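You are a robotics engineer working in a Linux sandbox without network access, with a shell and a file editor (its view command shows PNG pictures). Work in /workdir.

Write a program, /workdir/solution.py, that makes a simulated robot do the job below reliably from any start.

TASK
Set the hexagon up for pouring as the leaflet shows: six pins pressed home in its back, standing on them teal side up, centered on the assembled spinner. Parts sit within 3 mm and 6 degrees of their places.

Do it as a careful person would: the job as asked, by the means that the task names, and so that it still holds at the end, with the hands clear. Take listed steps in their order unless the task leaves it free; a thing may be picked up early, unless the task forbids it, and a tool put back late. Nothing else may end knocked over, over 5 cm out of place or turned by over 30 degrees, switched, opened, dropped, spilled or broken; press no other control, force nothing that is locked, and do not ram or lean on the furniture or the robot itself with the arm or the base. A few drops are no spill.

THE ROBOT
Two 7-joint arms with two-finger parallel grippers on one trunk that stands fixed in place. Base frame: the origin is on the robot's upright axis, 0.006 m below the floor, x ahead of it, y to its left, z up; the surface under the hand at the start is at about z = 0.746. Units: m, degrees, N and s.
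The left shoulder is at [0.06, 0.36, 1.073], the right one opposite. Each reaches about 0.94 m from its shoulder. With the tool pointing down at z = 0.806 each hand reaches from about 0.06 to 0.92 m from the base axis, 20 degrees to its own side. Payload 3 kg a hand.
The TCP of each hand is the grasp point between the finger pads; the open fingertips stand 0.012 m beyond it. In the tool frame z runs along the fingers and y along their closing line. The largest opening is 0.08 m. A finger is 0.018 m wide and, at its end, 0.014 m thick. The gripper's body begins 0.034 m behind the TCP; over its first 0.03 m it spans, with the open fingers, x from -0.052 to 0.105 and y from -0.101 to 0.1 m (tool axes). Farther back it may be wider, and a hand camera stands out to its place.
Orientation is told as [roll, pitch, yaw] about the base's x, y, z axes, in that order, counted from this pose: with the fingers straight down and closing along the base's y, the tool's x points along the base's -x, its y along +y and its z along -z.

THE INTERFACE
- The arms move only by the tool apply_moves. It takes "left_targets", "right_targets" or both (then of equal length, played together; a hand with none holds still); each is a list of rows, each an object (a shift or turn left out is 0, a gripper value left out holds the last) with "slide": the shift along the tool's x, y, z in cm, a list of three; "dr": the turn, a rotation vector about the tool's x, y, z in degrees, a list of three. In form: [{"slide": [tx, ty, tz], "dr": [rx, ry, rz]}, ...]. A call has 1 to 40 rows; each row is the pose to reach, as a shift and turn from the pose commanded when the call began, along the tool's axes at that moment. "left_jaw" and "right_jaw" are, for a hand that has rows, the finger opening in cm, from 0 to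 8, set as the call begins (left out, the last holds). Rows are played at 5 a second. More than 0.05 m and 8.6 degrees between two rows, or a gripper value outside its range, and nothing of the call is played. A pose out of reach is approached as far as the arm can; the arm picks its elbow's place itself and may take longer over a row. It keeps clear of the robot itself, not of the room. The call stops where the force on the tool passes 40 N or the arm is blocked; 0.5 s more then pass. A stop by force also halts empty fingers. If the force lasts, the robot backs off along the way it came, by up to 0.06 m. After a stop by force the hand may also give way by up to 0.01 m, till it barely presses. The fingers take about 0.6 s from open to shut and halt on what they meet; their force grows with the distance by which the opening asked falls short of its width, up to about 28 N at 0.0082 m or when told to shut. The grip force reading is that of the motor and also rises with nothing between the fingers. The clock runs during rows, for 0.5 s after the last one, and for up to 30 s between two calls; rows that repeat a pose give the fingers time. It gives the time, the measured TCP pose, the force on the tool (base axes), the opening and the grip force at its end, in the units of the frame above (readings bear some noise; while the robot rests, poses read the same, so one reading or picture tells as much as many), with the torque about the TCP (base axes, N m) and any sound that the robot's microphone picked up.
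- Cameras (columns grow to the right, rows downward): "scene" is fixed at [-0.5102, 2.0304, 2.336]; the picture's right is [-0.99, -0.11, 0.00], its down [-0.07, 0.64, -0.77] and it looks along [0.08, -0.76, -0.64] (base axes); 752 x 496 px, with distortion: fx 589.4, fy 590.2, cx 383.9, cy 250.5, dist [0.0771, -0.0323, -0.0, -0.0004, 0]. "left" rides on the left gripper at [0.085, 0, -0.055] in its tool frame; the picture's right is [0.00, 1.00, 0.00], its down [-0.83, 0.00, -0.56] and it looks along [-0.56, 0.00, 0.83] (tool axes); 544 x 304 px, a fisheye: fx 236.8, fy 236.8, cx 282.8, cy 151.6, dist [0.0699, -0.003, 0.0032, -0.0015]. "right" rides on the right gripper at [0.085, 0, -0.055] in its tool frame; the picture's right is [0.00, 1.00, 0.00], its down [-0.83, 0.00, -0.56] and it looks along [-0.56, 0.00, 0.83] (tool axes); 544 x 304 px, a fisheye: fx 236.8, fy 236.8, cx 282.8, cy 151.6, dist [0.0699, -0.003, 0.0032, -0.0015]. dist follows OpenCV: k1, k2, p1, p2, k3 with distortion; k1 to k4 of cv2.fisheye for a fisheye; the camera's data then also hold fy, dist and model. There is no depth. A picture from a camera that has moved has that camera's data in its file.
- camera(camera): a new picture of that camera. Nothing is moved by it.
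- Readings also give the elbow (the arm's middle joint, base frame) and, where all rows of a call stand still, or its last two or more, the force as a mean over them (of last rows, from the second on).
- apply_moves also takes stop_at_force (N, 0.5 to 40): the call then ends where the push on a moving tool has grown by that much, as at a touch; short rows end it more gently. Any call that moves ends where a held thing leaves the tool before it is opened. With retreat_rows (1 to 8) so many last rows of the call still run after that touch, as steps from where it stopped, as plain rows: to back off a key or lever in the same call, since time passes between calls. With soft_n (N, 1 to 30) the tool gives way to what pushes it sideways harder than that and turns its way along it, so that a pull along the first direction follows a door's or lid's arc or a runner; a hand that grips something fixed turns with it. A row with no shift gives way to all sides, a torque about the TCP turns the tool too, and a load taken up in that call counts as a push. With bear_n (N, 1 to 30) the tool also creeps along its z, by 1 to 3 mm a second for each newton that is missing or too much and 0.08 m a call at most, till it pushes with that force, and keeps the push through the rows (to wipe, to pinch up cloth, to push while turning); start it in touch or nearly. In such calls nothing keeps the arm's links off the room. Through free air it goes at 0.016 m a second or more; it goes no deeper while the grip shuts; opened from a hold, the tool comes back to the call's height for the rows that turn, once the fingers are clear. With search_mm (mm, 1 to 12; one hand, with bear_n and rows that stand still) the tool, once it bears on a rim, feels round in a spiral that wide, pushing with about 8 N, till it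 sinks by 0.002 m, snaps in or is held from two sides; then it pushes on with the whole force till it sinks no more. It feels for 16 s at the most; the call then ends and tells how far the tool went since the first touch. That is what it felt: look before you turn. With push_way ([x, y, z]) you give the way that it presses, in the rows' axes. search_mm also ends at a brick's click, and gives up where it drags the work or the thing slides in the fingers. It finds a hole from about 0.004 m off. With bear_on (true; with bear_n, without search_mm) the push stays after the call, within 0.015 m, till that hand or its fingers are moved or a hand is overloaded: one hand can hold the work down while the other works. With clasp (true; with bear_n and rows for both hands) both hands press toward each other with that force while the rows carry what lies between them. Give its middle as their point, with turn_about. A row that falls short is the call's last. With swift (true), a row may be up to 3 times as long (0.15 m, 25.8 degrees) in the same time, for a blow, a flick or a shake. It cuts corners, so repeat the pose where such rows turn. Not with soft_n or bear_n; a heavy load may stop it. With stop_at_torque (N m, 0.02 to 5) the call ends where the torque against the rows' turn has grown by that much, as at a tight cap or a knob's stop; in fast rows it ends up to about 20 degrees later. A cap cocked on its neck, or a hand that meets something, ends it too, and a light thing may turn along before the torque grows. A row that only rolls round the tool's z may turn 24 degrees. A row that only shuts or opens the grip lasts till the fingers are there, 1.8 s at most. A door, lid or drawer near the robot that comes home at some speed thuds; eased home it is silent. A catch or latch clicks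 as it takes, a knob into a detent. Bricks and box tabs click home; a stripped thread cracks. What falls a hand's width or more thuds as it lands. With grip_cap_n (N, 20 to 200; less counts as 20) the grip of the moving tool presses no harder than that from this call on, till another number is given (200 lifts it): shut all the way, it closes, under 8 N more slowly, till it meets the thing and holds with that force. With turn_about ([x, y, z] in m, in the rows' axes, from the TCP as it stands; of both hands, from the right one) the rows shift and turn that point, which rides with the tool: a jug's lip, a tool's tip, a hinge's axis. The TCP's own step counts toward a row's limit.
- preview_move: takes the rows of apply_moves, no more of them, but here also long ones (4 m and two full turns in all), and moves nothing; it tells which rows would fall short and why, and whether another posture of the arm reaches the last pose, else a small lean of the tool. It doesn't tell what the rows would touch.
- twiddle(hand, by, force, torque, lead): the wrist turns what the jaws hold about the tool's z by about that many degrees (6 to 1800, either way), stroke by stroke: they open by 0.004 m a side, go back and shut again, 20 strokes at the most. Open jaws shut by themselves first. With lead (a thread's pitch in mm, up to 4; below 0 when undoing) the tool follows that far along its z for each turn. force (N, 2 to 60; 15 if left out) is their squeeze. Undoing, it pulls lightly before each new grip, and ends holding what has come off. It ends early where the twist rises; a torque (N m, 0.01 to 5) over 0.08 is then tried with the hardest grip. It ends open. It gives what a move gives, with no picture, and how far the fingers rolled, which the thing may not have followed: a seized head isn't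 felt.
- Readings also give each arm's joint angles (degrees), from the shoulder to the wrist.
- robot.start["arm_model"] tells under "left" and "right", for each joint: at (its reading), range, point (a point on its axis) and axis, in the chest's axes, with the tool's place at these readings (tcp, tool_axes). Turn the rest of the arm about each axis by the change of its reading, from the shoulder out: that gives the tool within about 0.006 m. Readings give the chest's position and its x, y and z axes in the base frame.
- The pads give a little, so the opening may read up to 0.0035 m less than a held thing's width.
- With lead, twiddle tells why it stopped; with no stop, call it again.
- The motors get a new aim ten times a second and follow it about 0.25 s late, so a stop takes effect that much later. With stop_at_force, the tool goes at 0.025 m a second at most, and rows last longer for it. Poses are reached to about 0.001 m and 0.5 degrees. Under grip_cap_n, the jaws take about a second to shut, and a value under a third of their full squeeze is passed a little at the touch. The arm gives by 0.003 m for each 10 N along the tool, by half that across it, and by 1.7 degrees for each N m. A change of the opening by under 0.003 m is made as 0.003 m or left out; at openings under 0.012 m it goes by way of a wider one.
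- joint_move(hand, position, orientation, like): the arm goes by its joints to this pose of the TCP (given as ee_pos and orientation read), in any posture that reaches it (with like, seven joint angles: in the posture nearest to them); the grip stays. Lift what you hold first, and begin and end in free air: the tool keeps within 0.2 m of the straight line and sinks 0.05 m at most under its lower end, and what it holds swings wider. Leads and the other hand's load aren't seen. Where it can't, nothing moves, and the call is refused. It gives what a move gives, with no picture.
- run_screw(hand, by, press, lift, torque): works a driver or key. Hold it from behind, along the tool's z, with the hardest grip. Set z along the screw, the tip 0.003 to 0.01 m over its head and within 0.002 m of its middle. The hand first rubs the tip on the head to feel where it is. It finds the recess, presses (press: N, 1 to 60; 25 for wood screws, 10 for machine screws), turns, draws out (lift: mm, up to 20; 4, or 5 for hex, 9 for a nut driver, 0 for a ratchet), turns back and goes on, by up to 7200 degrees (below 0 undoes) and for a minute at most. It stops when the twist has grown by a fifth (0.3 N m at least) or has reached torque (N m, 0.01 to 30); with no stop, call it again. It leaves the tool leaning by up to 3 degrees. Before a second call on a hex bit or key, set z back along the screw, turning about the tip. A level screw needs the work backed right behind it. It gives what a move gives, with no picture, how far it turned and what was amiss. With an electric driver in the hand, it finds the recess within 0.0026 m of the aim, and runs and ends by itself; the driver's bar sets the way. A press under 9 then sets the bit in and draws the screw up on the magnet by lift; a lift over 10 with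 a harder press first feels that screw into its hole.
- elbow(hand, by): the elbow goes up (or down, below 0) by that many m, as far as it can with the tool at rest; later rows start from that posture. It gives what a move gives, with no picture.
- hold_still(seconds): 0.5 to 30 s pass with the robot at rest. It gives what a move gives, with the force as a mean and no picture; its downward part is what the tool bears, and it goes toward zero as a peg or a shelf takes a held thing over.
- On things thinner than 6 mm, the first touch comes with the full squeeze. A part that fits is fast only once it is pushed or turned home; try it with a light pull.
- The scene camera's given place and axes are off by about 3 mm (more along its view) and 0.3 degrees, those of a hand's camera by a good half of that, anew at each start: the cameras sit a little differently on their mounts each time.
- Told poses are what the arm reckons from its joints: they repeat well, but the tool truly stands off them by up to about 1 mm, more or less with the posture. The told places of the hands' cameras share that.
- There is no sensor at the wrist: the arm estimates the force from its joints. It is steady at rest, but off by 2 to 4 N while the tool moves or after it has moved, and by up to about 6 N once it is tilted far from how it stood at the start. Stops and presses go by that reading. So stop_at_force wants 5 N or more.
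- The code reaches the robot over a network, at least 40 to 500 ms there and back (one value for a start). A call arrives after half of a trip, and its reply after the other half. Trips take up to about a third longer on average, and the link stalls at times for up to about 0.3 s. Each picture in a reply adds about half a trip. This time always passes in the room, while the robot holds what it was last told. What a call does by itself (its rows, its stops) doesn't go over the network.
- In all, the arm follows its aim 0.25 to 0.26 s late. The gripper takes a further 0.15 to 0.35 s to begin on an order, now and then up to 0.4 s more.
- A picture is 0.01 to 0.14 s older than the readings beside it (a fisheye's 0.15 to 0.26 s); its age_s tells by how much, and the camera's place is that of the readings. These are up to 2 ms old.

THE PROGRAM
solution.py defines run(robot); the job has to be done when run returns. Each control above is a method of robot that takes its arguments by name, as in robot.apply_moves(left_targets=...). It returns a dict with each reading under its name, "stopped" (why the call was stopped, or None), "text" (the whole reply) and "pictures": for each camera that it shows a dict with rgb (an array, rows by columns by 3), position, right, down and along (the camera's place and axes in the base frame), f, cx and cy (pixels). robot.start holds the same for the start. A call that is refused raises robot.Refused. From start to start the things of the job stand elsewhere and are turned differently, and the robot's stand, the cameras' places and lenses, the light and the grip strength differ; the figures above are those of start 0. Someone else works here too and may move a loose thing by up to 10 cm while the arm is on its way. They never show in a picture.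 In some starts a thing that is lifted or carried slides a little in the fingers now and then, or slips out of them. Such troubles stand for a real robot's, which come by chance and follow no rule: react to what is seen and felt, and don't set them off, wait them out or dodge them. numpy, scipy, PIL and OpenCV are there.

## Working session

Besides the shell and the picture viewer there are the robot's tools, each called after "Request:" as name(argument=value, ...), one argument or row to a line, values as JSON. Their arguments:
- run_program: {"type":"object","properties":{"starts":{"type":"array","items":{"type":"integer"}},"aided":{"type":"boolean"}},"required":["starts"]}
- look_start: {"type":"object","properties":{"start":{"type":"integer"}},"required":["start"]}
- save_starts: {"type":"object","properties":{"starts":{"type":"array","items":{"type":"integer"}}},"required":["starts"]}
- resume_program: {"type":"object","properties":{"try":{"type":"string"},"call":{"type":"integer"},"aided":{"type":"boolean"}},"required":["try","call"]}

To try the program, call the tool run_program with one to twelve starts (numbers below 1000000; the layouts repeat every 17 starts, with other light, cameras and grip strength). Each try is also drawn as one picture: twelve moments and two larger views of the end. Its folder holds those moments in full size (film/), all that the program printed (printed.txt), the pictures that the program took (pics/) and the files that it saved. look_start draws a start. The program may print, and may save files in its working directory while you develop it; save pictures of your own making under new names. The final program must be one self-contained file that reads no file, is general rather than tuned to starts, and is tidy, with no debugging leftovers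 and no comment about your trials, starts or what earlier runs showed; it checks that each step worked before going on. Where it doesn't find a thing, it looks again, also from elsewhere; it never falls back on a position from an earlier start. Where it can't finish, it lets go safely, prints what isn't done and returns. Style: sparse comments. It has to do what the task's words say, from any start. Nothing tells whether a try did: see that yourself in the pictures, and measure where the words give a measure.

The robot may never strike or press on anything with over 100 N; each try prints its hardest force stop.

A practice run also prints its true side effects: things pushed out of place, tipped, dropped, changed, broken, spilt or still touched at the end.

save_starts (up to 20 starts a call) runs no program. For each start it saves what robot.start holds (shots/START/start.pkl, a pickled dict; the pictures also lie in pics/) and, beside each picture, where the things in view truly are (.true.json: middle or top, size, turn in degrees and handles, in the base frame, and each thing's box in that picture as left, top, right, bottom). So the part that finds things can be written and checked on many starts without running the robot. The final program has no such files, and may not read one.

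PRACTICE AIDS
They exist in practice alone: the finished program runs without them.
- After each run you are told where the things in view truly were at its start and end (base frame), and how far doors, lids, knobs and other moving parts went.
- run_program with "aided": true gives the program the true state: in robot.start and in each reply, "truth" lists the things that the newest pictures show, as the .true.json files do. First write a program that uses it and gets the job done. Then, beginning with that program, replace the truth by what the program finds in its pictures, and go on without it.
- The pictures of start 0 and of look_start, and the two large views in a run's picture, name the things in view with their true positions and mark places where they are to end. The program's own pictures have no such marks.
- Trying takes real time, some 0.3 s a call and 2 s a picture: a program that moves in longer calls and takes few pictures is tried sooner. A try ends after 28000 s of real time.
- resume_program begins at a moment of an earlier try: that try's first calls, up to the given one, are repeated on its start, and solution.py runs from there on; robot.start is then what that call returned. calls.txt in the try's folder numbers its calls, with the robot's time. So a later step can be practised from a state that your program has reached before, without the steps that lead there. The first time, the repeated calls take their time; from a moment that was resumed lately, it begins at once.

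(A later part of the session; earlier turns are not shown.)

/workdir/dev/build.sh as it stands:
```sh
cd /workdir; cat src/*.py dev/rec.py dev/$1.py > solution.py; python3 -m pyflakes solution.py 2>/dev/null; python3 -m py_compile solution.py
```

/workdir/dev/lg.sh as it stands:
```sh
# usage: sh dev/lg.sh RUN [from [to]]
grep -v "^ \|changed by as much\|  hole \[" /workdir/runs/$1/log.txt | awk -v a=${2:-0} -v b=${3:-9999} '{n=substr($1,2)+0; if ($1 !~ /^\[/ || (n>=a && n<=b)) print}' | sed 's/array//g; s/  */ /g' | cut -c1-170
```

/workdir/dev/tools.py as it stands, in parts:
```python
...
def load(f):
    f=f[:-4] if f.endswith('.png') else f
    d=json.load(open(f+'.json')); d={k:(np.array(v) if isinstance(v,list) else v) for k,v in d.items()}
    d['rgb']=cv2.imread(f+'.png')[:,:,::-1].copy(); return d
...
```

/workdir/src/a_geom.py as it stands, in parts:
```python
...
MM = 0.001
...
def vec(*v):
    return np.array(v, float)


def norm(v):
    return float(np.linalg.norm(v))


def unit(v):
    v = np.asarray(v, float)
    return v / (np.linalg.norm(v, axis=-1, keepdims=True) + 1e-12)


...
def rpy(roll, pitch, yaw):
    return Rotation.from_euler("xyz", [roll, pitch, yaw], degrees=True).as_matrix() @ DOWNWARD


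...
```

View /workdir/m.png

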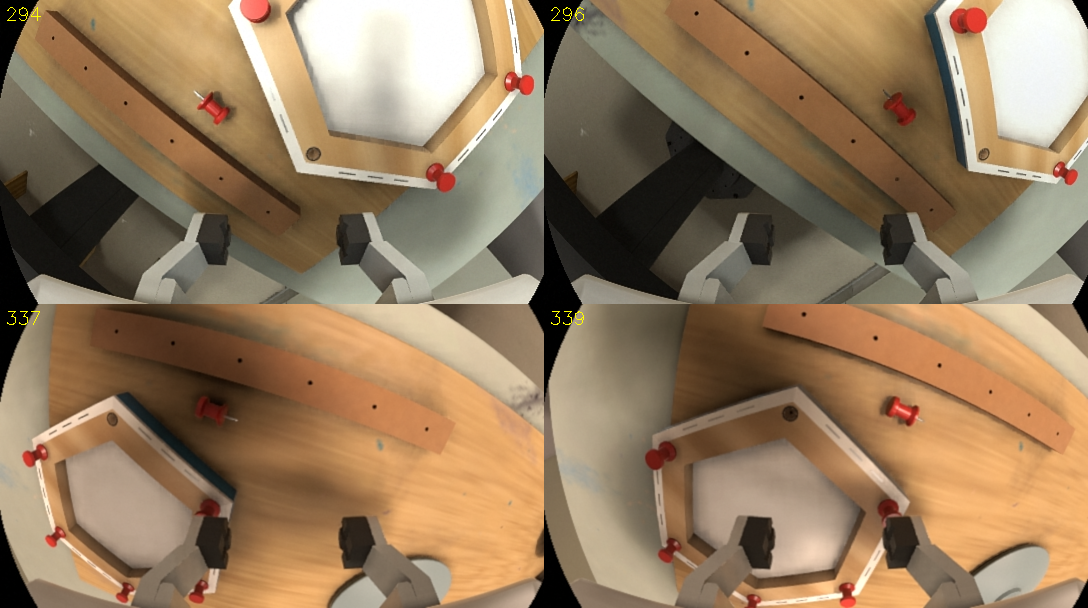

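```bash
cd /workdir && cat > dev/y8.py <<'E'
exec(open('/workdir/dev/lib.py').read())
def records(d):
    f=open(d+'/rec.pkl','rb'); out=[]
    while True:
        try: out.append(pickle.load(f))
        except (EOFError,pickle.UnpicklingError): return out
tot=0
for d in sorted(sum((glob.glob(g) for g in sys.argv[1:]),[])):
    last=None
    for n,(name,kw,r) in enumerate(records(d)):
        if not(isinstance(r,dict) and 'left_ee_pos' in r): continue
        if 'stop_at_force' in kw:
            tot+=1
            if r['stopped']:
                h='left' if 'left_targets' in kw else 'right'; R=rpy(*last[h+'_orientation']); m=R@vec(*kw[h+'_targets'][-1]['slide'])*10
                dp=(vec(*r[h+'_ee_pos'])-last[h+'_ee_pos'])/MM; dF=vec(*r[h+'_wrist_force'])-last[h+'_wrist_force']
                print(d[5:],n,h,kw['stop_at_force'],'asked %.1f went %.1f dF %.1f |dF| %.1f op %.1f sq %.0f'%(norm(m),dp@unit(m),-dF@unit(m),norm(dF),r[h+'_opening']/MM,r[h+'_gripper_force']),r['stopped'][10:20],r['stopped'][150:230])
        last=r
print(tot)
E
python3 dev/y8.py 'runs/039_*' 'runs/04[36]_*' | awk '{print}' | head -90
```

```text
039_start44 337 right 8 asked 7.7 went 4.7 dF 0.4 |dF| 0.8 op 11.6 sq 28  row 4 (ri he tool got
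039_start44 355 right 8 asked 11.0 went 4.2 dF -0.8 |dF| 1.1 op 0.0 sq 22  row 5 (ri he tool got
039_start44 366 right 8 asked 11.0 went 3.9 dF 0.7 |dF| 0.8 op 0.0 sq 22  row 4 (ri he tool got
039_start44 377 right 8 asked 11.0 went 3.2 dF 0.9 |dF| 1.4 op 0.0 sq 21  row 4 (ri he tool got
039_start49 161 right 8 asked 7.8 went 5.3 dF 0.1 |dF| 1.9 op 12.0 sq 30  row 4 (ri he tool got
039_start49 185 left 6 asked 20.0 went 18.3 dF -1.7 |dF| 1.8 op 14.3 sq 30  row 7 (le e tool got
039_start49 218 right 8 asked 7.8 went 5.5 dF -0.0 |dF| 0.7 op 11.8 sq 30  row 4 (ri he tool got
039_start49 274 right 8 asked 7.8 went 5.4 dF 0.3 |dF| 1.9 op 11.8 sq 30  row 4 (ri he tool got
039_start51 102 left 6 asked 20.0 went 20.4 dF 1.0 |dF| 1.0 op 12.1 sq 41  row 7 (le e tool got
039_start51 192 right 8 asked 8.0 went 5.4 dF 0.6 |dF| 2.3 op 12.1 sq 41  row 4 (ri he tool got
039_start51 211 right 6 asked 20.0 went 15.4 dF 0.3 |dF| 1.8 op 10.9 sq 41  row 6 (ri he tool got
039_start51 275 right 8 asked 8.0 went 4.4 dF -1.4 |dF| 1.6 op 11.3 sq 41  row 4 (ri he tool got
039_start51 370 left 6 asked 9.0 went 7.4 dF -0.4 |dF| 2.6 op 26.5 sq 41  row 4 (le e tool got
039_start52 159 right 6 asked 20.0 went 18.4 dF 0.6 |dF| 1.8 op 12.2 sq 31  row 7 (ri he tool got
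039_start52 195 right 8 asked 7.8 went 5.3 dF 0.4 |dF| 1.2 op 11.8 sq 31  row 4 (ri he tool got
039_start52 426 right 8 asked 11.0 went 1.8 dF -1.4 |dF| 4.0 op 0.0 sq 22  row 5 (ri he tool got
039_start52 436 right 8 asked 11.0 went 5.2 dF 1.7 |dF| 2.7 op 0.0 sq 21  row 5 (ri he tool got
039_start52 448 right 8 asked 11.0 went 5.6 dF -0.2 |dF| 1.6 op 0.0 sq 21  row 4 (ri he tool got
039_start52 460 right 8 asked 11.0 went 6.1 dF 2.6 |dF| 3.6 op 0.0 sq 22  row 4 (ri he tool got
039_start52 484 right 8 asked 11.0 went 2.0 dF 0.2 |dF| 1.7 op 0.0 sq 22  row 3 (ri he tool got
039_start53 56 right 6 asked 50.9 went 43.6 dF 4.8 |dF| 5.0 op 10.9 sq 0  row 13 (r easured one
039_start53 152 right 8 asked 8.0 went 5.0 dF 0.0 |dF| 0.3 op 11.2 sq 40  row 4 (ri he tool got
039_start53 248 right 8 asked 8.0 went 5.3 dF 0.7 |dF| 1.8 op 12.2 sq 40  row 4 (ri he tool got
039_start53 315 left 6 asked 20.0 went 4.6 dF 1.1 |dF| 1.8 op 0.0 sq 30  row 4 (le e tool got
039_start53 353 right 8 asked 8.0 went 4.4 dF 0.0 |dF| 0.4 op 11.2 sq 40  row 4 (ri he tool got
039_start53 454 left 6 asked 9.0 went 6.3 dF -0.4 |dF| 0.5 op 26.2 sq 40  row 4 (le e tool got
039_start54 290 right 8 asked 7.9 went 5.3 dF -0.6 |dF| 0.9 op 11.9 sq 33  row 4 (ri he tool got
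039_start54 312 right 8 asked 7.9 went 5.4 dF 1.0 |dF| 1.3 op 11.9 sq 34  row 4 (ri he tool got
039_start54 354 left 6 asked 9.0 went 7.4 dF -0.0 |dF| 1.4 op 25.9 sq 34  row 4 (le e tool got
039_start57 61 right 8 asked 8.1 went 5.1 dF 0.4 |dF| 0.6 op 11.6 sq 26  row 4 (ri he tool got
039_start57 155 right 8 asked 8.1 went 4.8 dF 1.2 |dF| 1.3 op 12.2 sq 25  row 4 (ri he tool got
039_start57 216 right 8 asked 8.1 went 6.3 dF -0.8 |dF| 1.8 op 12.5 sq 26  row 4 (ri he tool got
039_start57 249 right 8 asked 8.1 went 5.0 dF 1.1 |dF| 1.5 op 11.6 sq 26  row 4 (ri he tool got
039_start57 354 left 6 asked 9.0 went 7.2 dF 0.3 |dF| 2.6 op 27.1 sq 26  row 4 (le e tool got
039_start58 140 right 8 asked 8.3 went 5.2 dF 1.0 |dF| 2.3 op 12.7 sq 29  row 4 (ri he tool got
039_start58 195 right 8 asked 8.3 went 5.5 dF 1.1 |dF| 1.4 op 12.7 sq 29  row 4 (ri he tool got
039_start58 219 left 6 asked 20.0 went 19.3 dF 1.9 |dF| 2.8 op 12.7 sq 29  row 7 (le e tool got
039_start58 250 right 8 asked 8.3 went 5.7 dF 1.0 |dF| 1.5 op 12.7 sq 28  row 4 (ri he tool got
039_start58 362 right 8 asked 8.3 went 3.9 dF 0.7 |dF| 1.6 op 11.8 sq 29  row 4 (ri he tool got
039_start60 191 right 8 asked 7.7 went 5.0 dF -0.8 |dF| 1.0 op 11.1 sq 41  row 4 (ri he tool got
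039_start63 208 right 8 asked 8.3 went 6.2 dF -0.4 |dF| 1.2 op 12.6 sq 33  row 4 (ri he tool got
039_start63 249 right 8 asked 8.3 went 5.5 dF -1.0 |dF| 1.1 op 12.6 sq 33  row 4 (ri he tool got
039_start63 277 right 8 asked 8.3 went 4.3 dF -1.1 |dF| 1.8 op 11.5 sq 33  row 4 (ri he tool got
039_start63 332 right 8 asked 8.3 went 5.5 dF 0.7 |dF| 1.2 op 12.6 sq 33  row 4 (ri he tool got
039_start65 271 right 8 asked 7.9 went 2.9 dF 0.9 |dF| 1.3 op 10.9 sq 44  row 4 (ri he tool got
039_start65 367 left 6 asked 9.0 went 6.1 dF 1.9 |dF| 2.7 op 26.1 sq 44  row 4 (le e tool got
043_start132 202 right 8 asked 8.3 went 6.6 dF 0.7 |dF| 1.4 op 12.5 sq 32  row 4 (ri he tool got
043_start132 227 right 8 asked 8.3 went 3.7 dF -1.0 |dF| 1.8 op 11.5 sq 32  row 4 (ri he tool got
043_start132 269 right 8 asked 8.3 went 5.5 dF 2.4 |dF| 2.8 op 12.7 sq 31  row 4 (ri he tool got
043_start201 274 right 8 asked 7.9 went 4.2 dF 0.4 |dF| 1.3 op 11.1 sq 40  row 4 (ri he tool got
043_start205 202 right 8 asked 7.8 went 4.9 dF 0.2 |dF| 0.9 op 11.7 sq 30  row 4 (ri he tool got
043_start205 261 right 8 asked 7.8 went 5.0 dF 0.3 |dF| 1.5 op 11.7 sq 30  row 4 (ri he tool got
043_start205 318 right 8 asked 7.8 went 5.1 dF 1.2 |dF| 1.4 op 11.7 sq 29  row 4 (ri he tool got
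043_start205 395 right 8 asked 11.0 went 2.9 dF 0.8 |dF| 0.8 op 0.0 sq 23  row 4 (ri he tool got
043_start208 271 right 8 asked 7.9 went 4.9 dF 2.4 |dF| 2.4 op 11.8 sq 25  row 4 (ri he tool got
043_start210 159 right 8 asked 8.1 went 3.7 dF 0.0 |dF| 0.8 op 11.5 sq 30  row 4 (ri he tool got
043_start210 341 left 6 asked 9.0 went 7.7 dF -1.6 |dF| 2.0 op 27.0 sq 30  row 4 (le e tool got
043_start313 95 right 8 asked 8.3 went 6.4 dF 1.2 |dF| 1.3 op 12.7 sq 28  row 4 (ri he tool got
043_start313 117 right 6 asked 20.0 went 19.2 dF 1.0 |dF| 1.2 op 12.7 sq 28  row 7 (ri he tool got
043_start313 153 right 8 asked 8.3 went 4.7 dF -0.8 |dF| 1.3 op 12.3 sq 27  row 4 (ri he tool got
043_start313 234 right 8 asked 8.3 went 5.5 dF 0.2 |dF| 0.4 op 12.7 sq 28  row 4 (ri he tool got
043_start313 256 right 8 asked 8.3 went 4.7 dF -0.9 |dF| 1.2 op 11.8 sq 28  row 4 (ri he tool got
043_start333 107 right 8 asked 7.7 went 4.1 dF 0.3 |dF| 0.4 op 11.8 sq 32  row 4 (ri he tool got
043_start333 165 right 8 asked 7.7 went 4.8 dF 0.3 |dF| 0.8 op 11.6 sq 32  row 4 (ri he tool got
043_start333 223 right 8 asked 7.7 went 5.6 dF 2.2 |dF| 2.5 op 11.6 sq 32  row 4 (ri he tool got
043_start333 358 right 8 asked 11.0 went 4.7 dF 0.9 |dF| 1.3 op 0.0 sq 23  row 5 (ri he tool got
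043_start333 370 right 8 asked 11.0 went 2.1 dF -1.2 |dF| 1.3 op 0.0 sq 22  row 4 (ri he tool got
043_start338 249 right 8 asked 7.8 went 5.3 dF 1.8 |dF| 2.1 op 11.7 sq 32  row 4 (ri he tool got
043_start338 293 right 8 asked 7.8 went 4.5 dF -0.6 |dF| 1.2 op 11.7 sq 32  row 4 (ri he tool got
043_start338 346 right 8 asked 7.8 went 5.2 dF 1.5 |dF| 1.8 op 11.7 sq 32  row 4 (ri he tool got
043_start338 386 left 6 asked 9.0 went 7.4 dF 1.4 |dF| 2.6 op 25.8 sq 32  row 4 (le e tool got
043_start346 46 right 8 asked 8.2 went 4.2 dF 0.3 |dF| 0.6 op 11.6 sq 40  row 4 (ri he tool got
043_start346 103 right 8 asked 8.2 went 5.9 dF -0.3 |dF| 0.7 op 11.6 sq 39  row 4 (ri he tool got
043_start346 309 right 8 asked 8.2 went 4.5 dF 0.7 |dF| 1.3 op 11.6 sq 40  row 4 (ri he tool got
043_start351 77 right 8 asked 8.1 went 5.4 dF 2.9 |dF| 3.3 op 12.4 sq 37  row 4 (ri he tool got
043_start351 134 right 8 asked 8.1 went 5.6 dF 1.4 |dF| 1.9 op 12.1 sq 37  row 4 (ri he tool got
043_start351 219 right 8 asked 8.1 went 5.5 dF 1.1 |dF| 1.7 op 12.0 sq 37  row 4 (ri he tool got
043_start351 276 right 8 asked 8.1 went 6.3 dF 2.9 |dF| 3.0 op 12.4 sq 37  row 4 (ri he tool got
043_start352 98 right 6 asked 20.0 went 7.0 dF 1.2 |dF| 1.3 op 12.7 sq 44  row 4 (ri he tool got
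043_start352 111 left 8 asked 16.0 went 2.7 dF 0.1 |dF| 0.6 op 12.0 sq 0  row 3 (le e tool got
043_start352 167 right 8 asked 8.3 went 5.8 dF 1.2 |dF| 3.3 op 12.5 sq 44  row 4 (ri he tool got
043_start352 391 right 8 asked 8.3 went 5.8 dF 1.1 |dF| 1.5 op 12.0 sq 44  row 4 (ri he tool got
043_start352 432 right 8 asked 8.3 went 7.2 dF 0.5 |dF| 0.7 op 11.8 sq 44  row 4 (ri he tool got
043_start352 562 right 6 asked 9.0 went 7.6 dF 1.4 |dF| 1.7 op 27.2 sq 44  row 4 (ri he tool got
043_start359 58 right 6 asked 20.0 went 19.4 dF 1.9 |dF| 2.7 op 17.5 sq 35  row 7 (ri he tool got
043_start359 134 right 8 asked 8.0 went 4.9 dF 0.1 |dF| 1.0 op 12.0 sq 35  row 4 (ri he tool got
043_start359 166 right 8 asked 8.0 went 5.5 dF 2.5 |dF| 3.5 op 12.3 sq 35  row 4 (ri he tool got
043_start359 183 right 6 asked 12.0 went 10.9 dF 1.7 |dF| 1.8 op 12.3 sq 35  row 5 (ri he tool got
043_start359 281 right 8 asked 8.0 went 5.5 dF -0.2 |dF| 0.8 op 11.2 sq 35  row 4 (ri he tool got
043_start359 341 right 8 asked 8.0 went 5.5 dF 1.1 |dF| 2.1 op 11.8 sq 35  row 4 (ri he tool got
```

```bash
cd /workdir && sh dev/build.sh full && echo ok
```

```text
ok
```

Request:
run_program(
  starts=[66,400,401,402,403,404,405,406,407,408,409,410],
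  aided=true,
)

```text
start 66: the program ran to its end; ended at 1125 s after 520 calls; force stops 0; side effects: none; picture: runs/047_start66/film.png
truly, at the start (base frame, m): spinner foot middle [0.575, 0.201, 0.771], turned 11.0 degrees; small turntable disc middle [0.4, 0.29, 0.772], turned -84.0 degrees; round drip platter middle [0.519, 0.45, 0.772], turned -84.0 degrees; small hexagon panel middle [0.569, -0.066, 0.759], turned 31.0 degrees; jumbo pin middle [0.314, 0.208, 0.75], turned -107.0 degrees; jumbo pin middle [0.387, 0.133, 0.758], turned 26.0 degrees; jumbo pin middle [0.406, -0.111, 0.758], turned 7.0 degrees; jumbo pin middle [0.396, -0.143, 0.758], turned 67.0 degrees; jumbo pin middle [0.415, -0.189, 0.758], turned 153.0 degrees; jumbo pin middle [0.491, -0.252, 0.758], turned 113.0 degrees; spinner kit board middle [0.514, 0.157, 0.758], turned -84.0 degrees; rumpled yellow t-shirt middle [0.628, 0.723, 0.78], its own corners (two of the hem, then the upper outer ends) [[0.62, 0.802, 0.745], [0.638, 0.732, 0.746], [0.542, 0.666, 0.745], [0.705, 0.787, 0.745]], the middle of its top edge [0.625, 0.64, 0.749], 19% lying open
truly, at the end (base frame, m): spinner foot middle [0.576, 0.201, 0.771], turned 11.0 degrees; round drip platter middle [0.576, 0.202, 0.804], turned -112.0 degrees; small hexagon panel middle [0.576, 0.202, 0.826], turned 83.0 degrees; jumbo pin middle [0.65, 0.233, 0.814], turned -110.0 degrees; jumbo pin middle [0.586, 0.282, 0.814], turned 87.0 degrees; jumbo pin middle [0.502, 0.17, 0.814], turned 68.0 degrees; jumbo pin middle [0.64, 0.153, 0.814], turned 49.0 degrees; jumbo pin middle [0.512, 0.251, 0.814], turned 51.0 degrees; jumbo pin middle [0.566, 0.122, 0.815], turned 60.0 degrees; rumpled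 yellow t-shirt middle [0.628, 0.723, 0.78], its own corners (two of the hem, then the upper outer ends) [[0.62, 0.802, 0.745], [0.638, 0.732, 0.746], [0.542, 0.666, 0.745], [0.705, 0.787, 0.745]], the middle of its top edge [0.625, 0.64, 0.749], 19% lying open
While pressing the six pins home: the pin is not in the right hand

start 400: the program ran to its end; ended at 1003 s after 505 calls; force stops 0; side effects: none; picture: runs/047_start400/film.png
truly, at the start (base frame, m): spinner foot middle [0.734, 0.123, 0.773], turned 175.0 degrees; small turntable disc middle [0.558, 0.147, 0.774], turned -21.0 degrees; round drip platter middle [0.741, 0.32, 0.774], turned -96.0 degrees; small hexagon panel middle [0.717, -0.234, 0.762], turned 15.0 degrees; jumbo pin middle [0.568, 0.017, 0.76], turned -26.0 degrees; jumbo pin middle [0.69, -0.044, 0.76], turned -30.0 degrees; jumbo pin middle [0.482, -0.16, 0.758], turned -169.0 degrees; jumbo pin middle [0.553, -0.232, 0.76], turned -179.0 degrees; jumbo pin middle [0.496, -0.249, 0.76], turned -119.0 degrees; jumbo pin middle [0.562, -0.275, 0.76], turned -165.0 degrees; spinner kit board middle [0.674, 0.039, 0.76], turned -96.0 degrees
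truly, at the end (base frame, m): spinner foot middle [0.735, 0.123, 0.773], turned 175.0 degrees; round drip platter middle [0.735, 0.124, 0.806], turned -98.0 degrees; small hexagon panel middle [0.735, 0.125, 0.827], turned 81.0 degrees; jumbo pin middle [0.722, 0.046, 0.815], turned -46.0 degrees; jumbo pin middle [0.66, 0.096, 0.816], turned 64.0 degrees
While pressing the six pins home: the hexagon has moved

start 401: the program ran to its end; ended at 1025 s after 510 calls; force stops 0; side effects: none; picture: runs/047_start401/film.png
truly, at the start (base frame, m): spinner foot middle [0.687, 0.17, 0.776], turned -5.0 degrees; small turntable disc middle [0.503, 0.355, 0.776], turned -78.0 degrees; round drip platter middle [0.605, 0.522, 0.777], turned -78.0 degrees; small hexagon panel middle [0.759, -0.093, 0.764], turned -1.0 degrees; jumbo pin middle [0.553, 0.143, 0.763], turned -137.0 degrees; jumbo pin middle [0.616, 0.048, 0.763], turned 2.0 degrees; jumbo pin middle [0.507, -0.011, 0.756], turned 166.0 degrees; jumbo pin middle [0.599, -0.045, 0.763], turned -80.0 degrees; jumbo pin middle [0.606, -0.097, 0.763], turned -171.0 degrees; jumbo pin middle [0.563, -0.169, 0.763], turned -13.0 degrees; spinner kit board middle [0.628, 0.234, 0.763], turned -78.0 degrees
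truly, at the end (base frame, m): spinner foot middle [0.688, 0.17, 0.776], turned -5.0 degrees; round drip platter middle [0.688, 0.171, 0.808], turned -80.0 degrees; small hexagon panel middle [0.689, 0.171, 0.83], turned -96.0 degrees; jumbo pin middle [0.617, 0.139, 0.818], turned 73.0 degrees; jumbo pin middle [0.681, 0.092, 0.818], turned 117.0 degrees

start 402: the program ran to its end; ended at 885 s after 445 calls; force stops 0; side effects: none; picture: runs/047_start402/film.png
truly, at the start (base frame, m): spinner foot middle [0.54, -0.068, 0.769], turned 79.0 degrees; small turntable disc middle [0.435, 0.127, 0.77], turned -84.0 degrees; round drip platter middle [0.56, 0.292, 0.77], turned -84.0 degrees; small hexagon panel middle [0.612, -0.271, 0.757], turned -84.0 degrees; jumbo pin middle [0.38, -0.136, 0.753], turned -178.0 degrees; jumbo pin middle [0.451, -0.223, 0.764], turned 96.0 degrees; jumbo pin middle [0.426, -0.242, 0.755], turned -90.0 degrees; jumbo pin middle [0.499, -0.262, 0.755], turned -101.0 degrees; jumbo pin middle [0.488, -0.34, 0.755], turned 76.0 degrees; jumbo pin middle [0.565, -0.391, 0.755], turned -86.0 degrees; spinner kit board middle [0.552, -0.012, 0.756], turned -84.0 degrees; spinner leaflet middle [0.876, -0.015, 0.874], turned -96.0 degrees
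truly, at the end (base frame, m): spinner foot middle [0.54, -0.068, 0.769], turned 79.0 degrees; round drip platter middle [0.541, -0.068, 0.803], turned -82.0 degrees; small hexagon panel middle [0.542, -0.068, 0.826], turned 178.0 degrees; jumbo pin middle [0.498, -0.139, 0.814], turned -28.0 degrees; jumbo pin middle [0.581, -0.142, 0.814], turned 3.0 degrees; jumbo pin middle [0.458, -0.066, 0.814], turned -113.0 degrees; rumpled yellow t-shirt middle [0.674, 0.549, 0.777], its own corners (two of the hem, then the upper outer ends) [[0.669, 0.628, 0.743], [0.685, 0.557, 0.743], [0.586, 0.495, 0.742], [0.753, 0.61, 0.742]], the middle of its top edge [0.668, 0.466, 0.746], 19% lying open

start 403: the program ran to its end; ended at 1155 s after 489 calls; force stops 0; side effects: none; picture: runs/047_start403/film.png
truly, at the start (base frame, m): spinner foot middle [0.672, -0.059, 0.775], turned -119.0 degrees; small turntable disc middle [0.511, 0.006, 0.776], turned 93.0 degrees; round drip platter middle [0.72, 0.276, 0.776], turned -98.0 degrees; small hexagon panel middle [0.648, -0.383, 0.763], turned 85.0 degrees; jumbo pin middle [0.479, 0.142, 0.759], turned 71.0 degrees; jumbo pin middle [0.657, -0.238, 0.761], turned 20.0 degrees; jumbo pin middle [0.514, -0.242, 0.761], turned 14.0 degrees; jumbo pin middle [0.524, -0.273, 0.761], turned 81.0 degrees; jumbo pin middle [0.473, -0.33, 0.77], turned 82.0 degrees; jumbo pin middle [0.449, -0.322, 0.761], turned -152.0 degrees; spinner kit board middle [0.64, -0.025, 0.761], turned -98.0 degrees
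truly, at the end (base frame, m): spinner foot middle [0.672, -0.059, 0.775], turned -119.0 degrees; round drip platter middle [0.673, -0.059, 0.81], turned -97.0 degrees; small hexagon panel middle [0.673, -0.059, 0.834], turned 5.0 degrees; jumbo pin middle [0.636, -0.136, 0.821], turned -133.0 degrees; jumbo pin middle [0.71, 0.019, 0.821], turned 85.0 degrees; jumbo pin middle [0.624, 0.012, 0.821], turned 118.0 degrees; jumbo pin middle [0.588, -0.065, 0.821], turned 34.0 degrees

start 404: the program ran to its end; ended at 1188 s after 535 calls; force stops 0; side effects: none; picture: runs/047_start404/film.png
truly, at the start (base frame, m): spinner foot middle [0.632, 0.137, 0.77], turned -84.0 degrees; small turntable disc middle [0.506, 0.333, 0.771], turned -84.0 degrees; round drip platter middle [0.633, 0.502, 0.771], turned -84.0 degrees; small hexagon panel middle [0.732, -0.05, 0.758], turned -1.0 degrees; jumbo pin middle [0.447, 0.085, 0.748], turned -156.0 degrees; jumbo pin middle [0.519, 0.052, 0.756], turned -7.0 degrees; jumbo pin middle [0.485, -0.061, 0.756], turned -15.0 degrees; jumbo pin middle [0.502, -0.106, 0.756], turned -33.0 degrees; jumbo pin middle [0.537, -0.144, 0.765], turned 96.0 degrees; jumbo pin middle [0.571, -0.164, 0.756], turned -60.0 degrees; spinner kit board middle [0.626, 0.191, 0.756], turned -84.0 degrees
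truly, at the end (base frame, m): spinner foot middle [0.633, 0.137, 0.77], turned -84.0 degrees; round drip platter middle [0.634, 0.137, 0.805], turned -82.0 degrees; small hexagon panel middle [0.633, 0.138, 0.828], turned 138.0 degrees; jumbo pin middle [0.696, 0.08, 0.816], turned -45.0 degrees; jumbo pin middle [0.615, 0.054, 0.816], turned 30.0 degrees; jumbo pin middle [0.551, 0.111, 0.816], turned -30.0 degrees
While setting the platter on the disc: the part is no longer held properly
While standing the hexagon on the platter's middle: the right hand was stopped: stopped in row 5 (right hand): the held thing left the tool; the commanded pose is now the measured one

start 405: the program ran to its end; ended at 918 s after 482 calls; force stops 1, the hardest at 40 N; side effects: none; picture: runs/047_start405/film.png
truly, at the start (base frame, m): spinner foot middle [0.684, 0.138, 0.763], turned -83.0 degrees; small turntable disc middle [0.521, 0.066, 0.763], turned -38.0 degrees; round drip platter middle [0.649, 0.431, 0.764], turned -83.0 degrees; small hexagon panel middle [0.789, -0.162, 0.751], turned 15.0 degrees; jumbo pin middle [0.726, 0.022, 0.749], turned -14.0 degrees; jumbo pin middle [0.507, -0.074, 0.747], turned -162.0 degrees; jumbo pin middle [0.555, -0.112, 0.757], turned 97.0 degrees; jumbo pin middle [0.601, -0.14, 0.749], turned -109.0 degrees; jumbo pin middle [0.55, -0.229, 0.749], turned 172.0 degrees; jumbo pin middle [0.612, -0.248, 0.749], turned -84.0 degrees; spinner kit board middle [0.646, 0.133, 0.749], turned -83.0 degrees
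truly, at the end (base frame, m): spinner foot middle [0.685, 0.138, 0.763], turned -83.0 degrees; round drip platter middle [0.685, 0.139, 0.796], turned -82.0 degrees; small hexagon panel middle [0.686, 0.138, 0.818], turned 141.0 degrees; jumbo pin middle [0.609, 0.109, 0.806], turned 5.0 degrees; jumbo pin middle [0.673, 0.057, 0.806], turned 47.0 degrees

start 406: the program ran to its end; ended at 929 s after 479 calls; force stops 0; side effects: none; picture: runs/047_start406/film.png
truly, at the start (base frame, m): spinner foot middle [0.575, 0.201, 0.771], turned 11.0 degrees; small turntable disc middle [0.4, 0.29, 0.772], turned -84.0 degrees; round drip platter middle [0.519, 0.45, 0.772], turned -84.0 degrees; small hexagon panel middle [0.569, -0.066, 0.759], turned 31.0 degrees; jumbo pin middle [0.314, 0.208, 0.75], turned -107.0 degrees; jumbo pin middle [0.387, 0.133, 0.758], turned 26.0 degrees; jumbo pin middle [0.406, -0.111, 0.758], turned 7.0 degrees; jumbo pin middle [0.396, -0.143, 0.758], turned 67.0 degrees; jumbo pin middle [0.415, -0.189, 0.758], turned 153.0 degrees; jumbo pin middle [0.491, -0.252, 0.758], turned 113.0 degrees; rumpled yellow t-shirt middle [0.628, 0.723, 0.78], its own corners (two of the hem, then the upper outer ends) [[0.62, 0.802, 0.745], [0.638, 0.732, 0.746], [0.542, 0.666, 0.745], [0.705, 0.787, 0.745]], the middle of its top edge [0.625, 0.64, 0.749], 19% lying open; spinner leaflet middle [0.901, 0.174, 0.877], turned -103.0 degrees; spinner kit board middle [0.514, 0.157, 0.758], turned -84.0 degrees
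truly, at the end (base frame, m): spinner foot middle [0.577, 0.202, 0.771], turned 12.0 degrees; round drip platter middle [0.577, 0.202, 0.804], turned -112.0 degrees; small hexagon panel middle [0.577, 0.202, 0.826], turned 143.0 degrees; jumbo pin middle [0.651, 0.233, 0.814], turned -70.0 degrees; jumbo pin middle [0.587, 0.282, 0.814], turned 111.0 degrees; jumbo pin middle [0.567, 0.122, 0.814], turned 87.0 degrees; jumbo pin middle [0.513, 0.25, 0.814], turned 145.0 degrees; jumbo pin middle [0.503, 0.17, 0.814], turned 113.0 degrees; jumbo pin middle [0.642, 0.153, 0.814], turned 97.0 degrees; rumpled yellow t-shirt middle [0.628, 0.723, 0.78], its own corners (two of the hem, then the upper outer ends) [[0.62, 0.802, 0.745], [0.638, 0.732, 0.746], [0.542, 0.666, 0.745], [0.705, 0.787, 0.745]], the middle of its top edge [0.625, 0.64, 0.749], 19% lying open

start 407: the program ran to its end; ended at 855 s after 445 calls; force stops 1, the hardest at 40 N; side effects: none; picture: runs/047_start407/film.png
truly, at the start (base frame, m): spinner foot middle [0.37, 0.121, 0.767], turned 108.0 degrees; small turntable disc middle [0.345, 0.302, 0.768], turned -74.0 degrees; round drip platter middle [0.437, 0.484, 0.768], turned -74.0 degrees; small hexagon panel middle [0.667, -0.035, 0.755], turned 18.0 degrees; jumbo pin middle [0.324, 0.199, 0.754], turned 104.0 degrees; jumbo pin middle [0.495, 0.099, 0.754], turned -97.0 degrees; jumbo pin middle [0.399, -0.072, 0.754], turned -156.0 degrees; jumbo pin middle [0.482, -0.083, 0.754], turned -132.0 degrees; jumbo pin middle [0.454, -0.145, 0.762], turned 106.0 degrees; jumbo pin middle [0.551, -0.189, 0.754], turned -45.0 degrees; spinner kit board middle [0.483, 0.188, 0.754], turned -74.0 degrees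; spinner leaflet middle [0.843, 0.297, 0.872], turned -72.0 degrees
truly, at the end (base frame, m): spinner foot middle [0.37, 0.121, 0.767], turned 108.0 degrees; round drip platter middle [0.371, 0.122, 0.801], turned -133.0 degrees; small hexagon panel middle [0.371, 0.123, 0.824], turned 122.0 degrees; jumbo pin middle [0.415, 0.054, 0.811], turned -3.0 degrees; rumpled yellow t-shirt middle [0.518, 0.783, 0.776], its own corners (two of the hem, then the upper outer ends) [[0.499, 0.86, 0.741], [0.527, 0.793, 0.741], [0.442, 0.713, 0.741], [0.585, 0.857, 0.741]], the middle of its top edge [0.527, 0.7, 0.744], 19% lying open

start 408: the program ran to its end; ended at 1283 s after 573 calls; force stops 0; side effects: none; picture: runs/047_start408/film.png
truly, at the start (base frame, m): spinner foot middle [0.563, 0.016, 0.774], turned -97.0 degrees; small turntable disc middle [0.417, 0.054, 0.775], turned 82.0 degrees; round drip platter middle [0.599, 0.313, 0.775], turned -97.0 degrees; small hexagon panel middle [0.549, -0.219, 0.762], turned -150.0 degrees; jumbo pin middle [0.337, -0.095, 0.753], turned 180.0 degrees; jumbo pin middle [0.328, -0.141, 0.753], turned -95.0 degrees; jumbo pin middle [0.376, -0.2, 0.769], turned 83.0 degrees; jumbo pin middle [0.341, -0.234, 0.761], turned 128.0 degrees; jumbo pin middle [0.383, -0.323, 0.761], turned -145.0 degrees; jumbo pin middle [0.414, -0.373, 0.761], turned -145.0 degrees; spinner kit board middle [0.524, 0.021, 0.761], turned -97.0 degrees
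truly, at the end (base frame, m): spinner foot middle [0.564, 0.016, 0.774], turned -97.0 degrees; round drip platter middle [0.565, 0.017, 0.808], turned -97.0 degrees; small hexagon panel middle [0.565, 0.017, 0.831], turned -114.0 degrees; jumbo pin middle [0.516, 0.084, 0.819], turned 74.0 degrees; jumbo pin middle [0.53, -0.059, 0.82], turned -1.0 degrees; jumbo pin middle [0.517, -0.311, 0.761], turned 148.0 degrees; jumbo pin middle [0.599, 0.092, 0.819], turned 113.0 degrees; jumbo pin middle [0.482, 0.008, 0.818], turned 25.0 degrees; jumbo pin middle [0.647, 0.025, 0.818], turned 52.0 degrees

start 409: the program ran to its end; ended at 1071 s after 546 calls; force stops 0; side effects: none; picture: runs/047_start409/film.png
truly, at the start (base frame, m): spinner foot middle [0.532, 0.108, 0.757], turned 16.0 degrees; small turntable disc middle [0.473, 0.274, 0.758], turned -83.0 degrees; round drip platter middle [0.591, 0.435, 0.758], turned -83.0 degrees; small hexagon panel middle [0.735, -0.141, 0.746], turned -8.0 degrees; jumbo pin middle [0.437, -0.031, 0.737], turned 158.0 degrees; jumbo pin middle [0.539, -0.065, 0.744], turned 100.0 degrees; jumbo pin middle [0.473, -0.11, 0.744], turned 143.0 degrees; jumbo pin middle [0.532, -0.136, 0.744], turned 130.0 degrees; jumbo pin middle [0.555, -0.192, 0.744], turned 87.0 degrees; jumbo pin middle [0.504, -0.257, 0.744], turned 26.0 degrees; spinner kit board middle [0.588, 0.142, 0.744], turned -83.0 degrees
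truly, at the end (base frame, m): spinner foot middle [0.533, 0.108, 0.757], turned 16.0 degrees; round drip platter middle [0.534, 0.109, 0.79], turned -83.0 degrees; small hexagon panel middle [0.534, 0.108, 0.812], turned 133.0 degrees; jumbo pin middle [0.589, 0.049, 0.8], turned 40.0 degrees; jumbo pin middle [0.456, 0.09, 0.8], turned -157.0 degrees; jumbo pin middle [0.511, 0.031, 0.8], turned 92.0 degrees; jumbo pin middle [0.479, 0.167, 0.8], turned 56.0 degrees; rumpled yellow t-shirt middle [0.698, 0.709, 0.766], its own corners (two of the hem, then the upper outer ends) [[0.69, 0.788, 0.732], [0.708, 0.718, 0.732], [0.612, 0.651, 0.731], [0.775, 0.773, 0.731]], the middle of its top edge [0.695, 0.626, 0.735], 19% lying open
While pressing the six pins home: the left hand was stopped: stopped in row 18 (left hand): the held thing left the tool; the commanded pose is now the measured one

start 410: the program ran to its end; ended at 960 s after 448 calls; force stops 0; side effects: none; picture: runs/047_start410/film.png
truly, at the start (base frame, m): spinner foot middle [0.685, 0.051, 0.777], turned -11.0 degrees; small turntable disc middle [0.543, 0.141, 0.778], turned -105.0 degrees; round drip platter middle [0.717, 0.25, 0.778], turned -105.0 degrees; small hexagon panel middle [0.633, -0.282, 0.765], turned -116.0 degrees; jumbo pin middle [0.56, -0.081, 0.764], turned 172.0 degrees; jumbo pin middle [0.436, -0.19, 0.772], turned 75.0 degrees; jumbo pin middle [0.426, -0.228, 0.772], turned 75.0 degrees; jumbo pin middle [0.416, -0.265, 0.772], turned 75.0 degrees; jumbo pin middle [0.384, -0.281, 0.764], turned 34.0 degrees; jumbo pin middle [0.42, -0.344, 0.764], turned -71.0 degrees; spinner kit board middle [0.603, -0.03, 0.764], turned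 -105.0 degrees
truly, at the end (base frame, m): spinner foot middle [0.686, 0.051, 0.777], turned -11.0 degrees; round drip platter middle [0.687, 0.051, 0.811], turned -105.0 degrees; small hexagon panel middle [0.686, 0.051, 0.834], turned -167.0 degrees; jumbo pin middle [0.605, 0.032, 0.822], turned 41.0 degrees; jumbo pin middle [0.662, -0.028, 0.821], turned 59.0 degrees
```

```bash
cd /workdir && sh dev/lg.sh 047_start408 | grep -v "examined\|gripped\|handover" | head -90; grep "hole \[" runs/047_start408/log.txt | tail -14
```

```text
[27 63s] CHECKPOINT survey
[34 86s] brink 5.455262663878074 -8.437054127661838
[38 92s] brink 13.82525206372651 9.567158316532726
[53 126s] brink -5.97098703562861 -14.80960241258174
[58 143s] refind hexagon [ 0.8 -0.5 0.2] 0.0 0.99
[88 218s] hover [-0.2 -0.1 0.5] [-0.01 0.01 1. ] 0.04 hex [-0.5 -0.3 0.4] 0.99
[91 224s] short 2.7 [-1.7 -0.6 0.5]
[95 230s] push 4.5 0.4 [-2.5 -1.5 10.8] 1
[144 344s] hover [-0.3 0.2 0.5] [-0.02 -0.02 1. ] 0.03 hex [2.3 0.3 0.1] 0.98
[147 350s] short 3.3 [-0.4 0.2 7.4]
[152 358s] push 6.0 0.5 [-2.1 -0.3 15.5] 1
[175 412s] hover [0.7 0.4 5.3] [-0. 0.16 0.99] 0.07 hex [1.6 0.8 0.2] 0.97
[177 414s] hover [-1. -0.1 1.8] [-0.11 0.1 0.99] 0.02 hex [ 1.9 0.8 -0.2] 0.97
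[180 420s] short 6.4 [-0.6 -1.5 0. ]
[189 433s] push 12.0 0.2 [-0.6 -1.5 31.1] 0
[237 550s] hover [-1.1 -0.4 1.2] [0.02 0.01 1. ] 0.09 hex [0.8 2.1 0.3] 0.9
[240 557s] short 2.9 [-0.3 -0.2 1.1]
[245 564s] push 6.0 0.3 [-1.4 0.1 17. ] 1
[300 695s] hover [-0.7 -0.5 -0.6] [ 0.03 -0. 1. ] 0.02 hex [0.9 1.2 0.2] 0.91
[303 701s] short 1.7 [-2.4 -0.3 7. ]
[307 707s] push 4.5 -0.7 [-1.8 -1.7 11.2] 1
[356 827s] hover [-0. 0.3 1.7] [-0.04 0. 1. ] 0.01 hex [ 0.2 0.4 -0.2] 0.94
[359 833s] short 4.0 [ 0.7 -0.9 1.3]
[364 841s] push 6.0 1.5 [-0.5 -1.1 18.5] 1
[372 855s] refind hexagon [ 1.9 -0.6 -0.8] 0.0 0.97
[376 863s] touch 4 1.8 [-1. -3. 0.3]
[382 872s] push 7.5 4.7 [-7.2 -1.8 29.3] 0
[382 872s] pressed 4 4.7 [-7.2 -1.8 29.3] False
[387 880s] touch 1 2.1 [-1. -2.7 -1.1]
[394 891s] push 9.0 4.7 [-5.7 -4.8 28.2] 0
[394 891s] pressed 1 4.7 [-5.7 -4.8 28.2] False
[398 900s] touch 5 2.2 [ 0.5 -1. -1.1]
[405 910s] push 9.0 4.7 [-5.2 -1.8 27.8] 0
[405 910s] pressed 5 4.7 [-5.2 -1.8 27.8] False
[410 919s] touch 0 1.9 [ 0.4 -3.2 -0.9]
[417 929s] push 9.0 4.2 [-3.5 -5. 24.7] 0
[417 929s] pressed 0 4.2 [-3.5 -5. 24.7] False
[422 939s] touch 3 2.3 [-1.3 -3.7 2.3]
[427 946s] push 6.0 4.7 [-8. -5.6 30.8] 0
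[427 946s] pressed 3 4.7 [-8. -5.6 30.8] False
[432 956s] touch 2 -1.3 [-0.8 -2.5 -0.2]
[441 968s] push 12.0 0.8 [-1.1 -3.7 29.6] 0
[441 968s] pressed 2 0.8 [-1.1 -3.7 29.6] False
[446 979s] refind hexagon [ 0.3 -3.5 0. ] 0.0 0.67
[446 979s] hunt hexagon 0.8 0.97 [ 0.5627 -0.2154 0.7691] 0.0
[446 979s] CHECKPOINT set_pins
[452 998s] refind disc [ 0.8 0.3 -0.1] 0.0 1.0
[452 998s] seated? disc -22.7 0.0 [-145.8 37.1 18.2]
[456 1008s] refind foot [ 0.2 -1. 0.5] 0.0 1.0
[458 1012s] last look disc [ 0.1 -0.4 0.8] 0.9
[464 1023s] in hand [-0.5 -0.4 1.2] 0.5 0.83 0.0264
[468 1030s] in hand [ 0.2 -0.1 0.3] 0.1 0.84 0.0264
[472 1036s] in hand [0.5 0.1 0.2] 0.3 0.76 0.0264
[472 1036s] entered? [0. 0. 0.] [ 0.2 -0.1 9.6] 0.3
[480 1053s] refind disc [-0.2 -0. -2.4] 0.7 1.0
[480 1053s] seated? disc -0.0 0.7 [ 0.2 0. 40.4]
[480 1053s] CHECKPOINT mount_disc
[484 1064s] refind platter [ 0. -0. 0.7] 0.3 1.0
[484 1064s] seated? platter -32.5 0.3 [ 35.8 296.8 -27.6]
[488 1074s] refind disc [-0.2 0.2 0.1] 0.7 1.0
[490 1078s] last look platter [ 1.1 -0.3 0.8] 1.0
[496 1090s] in hand [ 1.5 -0.8 9.4] 6.5 1.0 0.002
[500 1101s] in hand [-0.4 0.1 0.3] 0.2 1.0 0.002
[504 1106s] in hand [ 0.1 -0.2 0.7] 0.3 1.0 0.002
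[504 1106s] entered? [0. 0. 0.] [0.7 0.6 8.8] 0.3
[512 1123s] refind platter [ 0.9 -0.4 -1.4] 0.2 1.0
[512 1123s] seated? platter -0.2 0.2 [1.1 0.2 4.5]
[512 1123s] CHECKPOINT mount_platter
[517 1137s] refind hexagon [ 0.1 0.2 -0.3] 0.0 0.96
[519 1141s] last look hexagon [0.5 1. 1.2] 0.93
[525 1160s] text: heard: thud
[528 1169s] in hand [ 6.3 -0.1 -5. ] 59.7 0.78 0.0119
[528 1169s] hanging [ 6.4 -0.8 -4.7] [ 0.002 -1. -0. ] [-0.083 -0.001 0.997]
[528 1169s] TRUTH panel [0.557, -0.254, 0.94] -74.0 60 [0.829, 1.05]
[528 1169s] [ 0.5569 -0.254 0.938 ]
[544 1212s] face in hand [-0.7 0.2 -4.8] [-0.009 -0.023 1. ] -0.2 0.92
[544 1212s] TRUTH panel [0.557, -0.255, 0.937] -120.0 179 [0.926, 0.947]
[544 1212s] [ 0.5569 -0.2538 0.9328]
[559 1248s] refind face [-1. -0.8 0.1] 0.2 0.92
[559 1248s] centred? [-1.2 -1.1 0. ] 0.1 0.2 0.92 rim 0.99 [0.5646 0.0172 0.8048]
[559 1248s] TRUTH panel [0.564, 0.016, 0.831] -114.0 179 [0.821, 0.84]
[559 1248s] TRUTH platter [0.565, 0.017, 0.808] -97.0 0 [0.802, 0.814]
[569 1273s] refind face [-0.6 0. 0. ] 0.3 0.93
[569 1273s] centred? [-0.1 -0. 0. ] 0.2 0.3 0.93 rim 1.0 [0.5642 0.0171 0.8048]
[569 1273s] TRUTH panel [0.565, 0.017, 0.831] -114.0 179 [0.821, 0.84]
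[569 1273s] TRUTH platter [0.565, 0.017, 0.808] -97.0 0 [0.802, 0.814]
[569 1273s] CHECKPOINT stand_hexagon
[573 1283s] END
[372 855s]   hole [ 0.6 -0.1  7.5] 0.6 0.02
[372 855s]   hole [0.2 0.1 7.9] 0.7 0.03
[372 855s]   hole [-1.1 -3.   6.2] 19.1 0.13
[372 855s]   hole [ 0.2 -0.2  6.9] 1.4 0.02
[372 855s]   hole [0.1 0.7 9. ] 2.1 0.02
[372 855s]   hole [-0.4  0.3  7.8] 2.3 0.03
[446 979s]   hole [-0.   0.   7.7] 0.5 0.03
[446 979s]   hole [-0.4 -0.4  8.2] 1.7 0.03
[446 979s]   hole [ 0.6 -2.7  7.2] 18.8 0.11
[446 979s]   hole [ 0.5 -0.2  7. ] 1.6 0.02
[446 979s]   hole [0.1 1.1 8.9] 0.8 0.02
[446 979s]   hole [-0.3  0.2  7.8] 1.4 0.02
```

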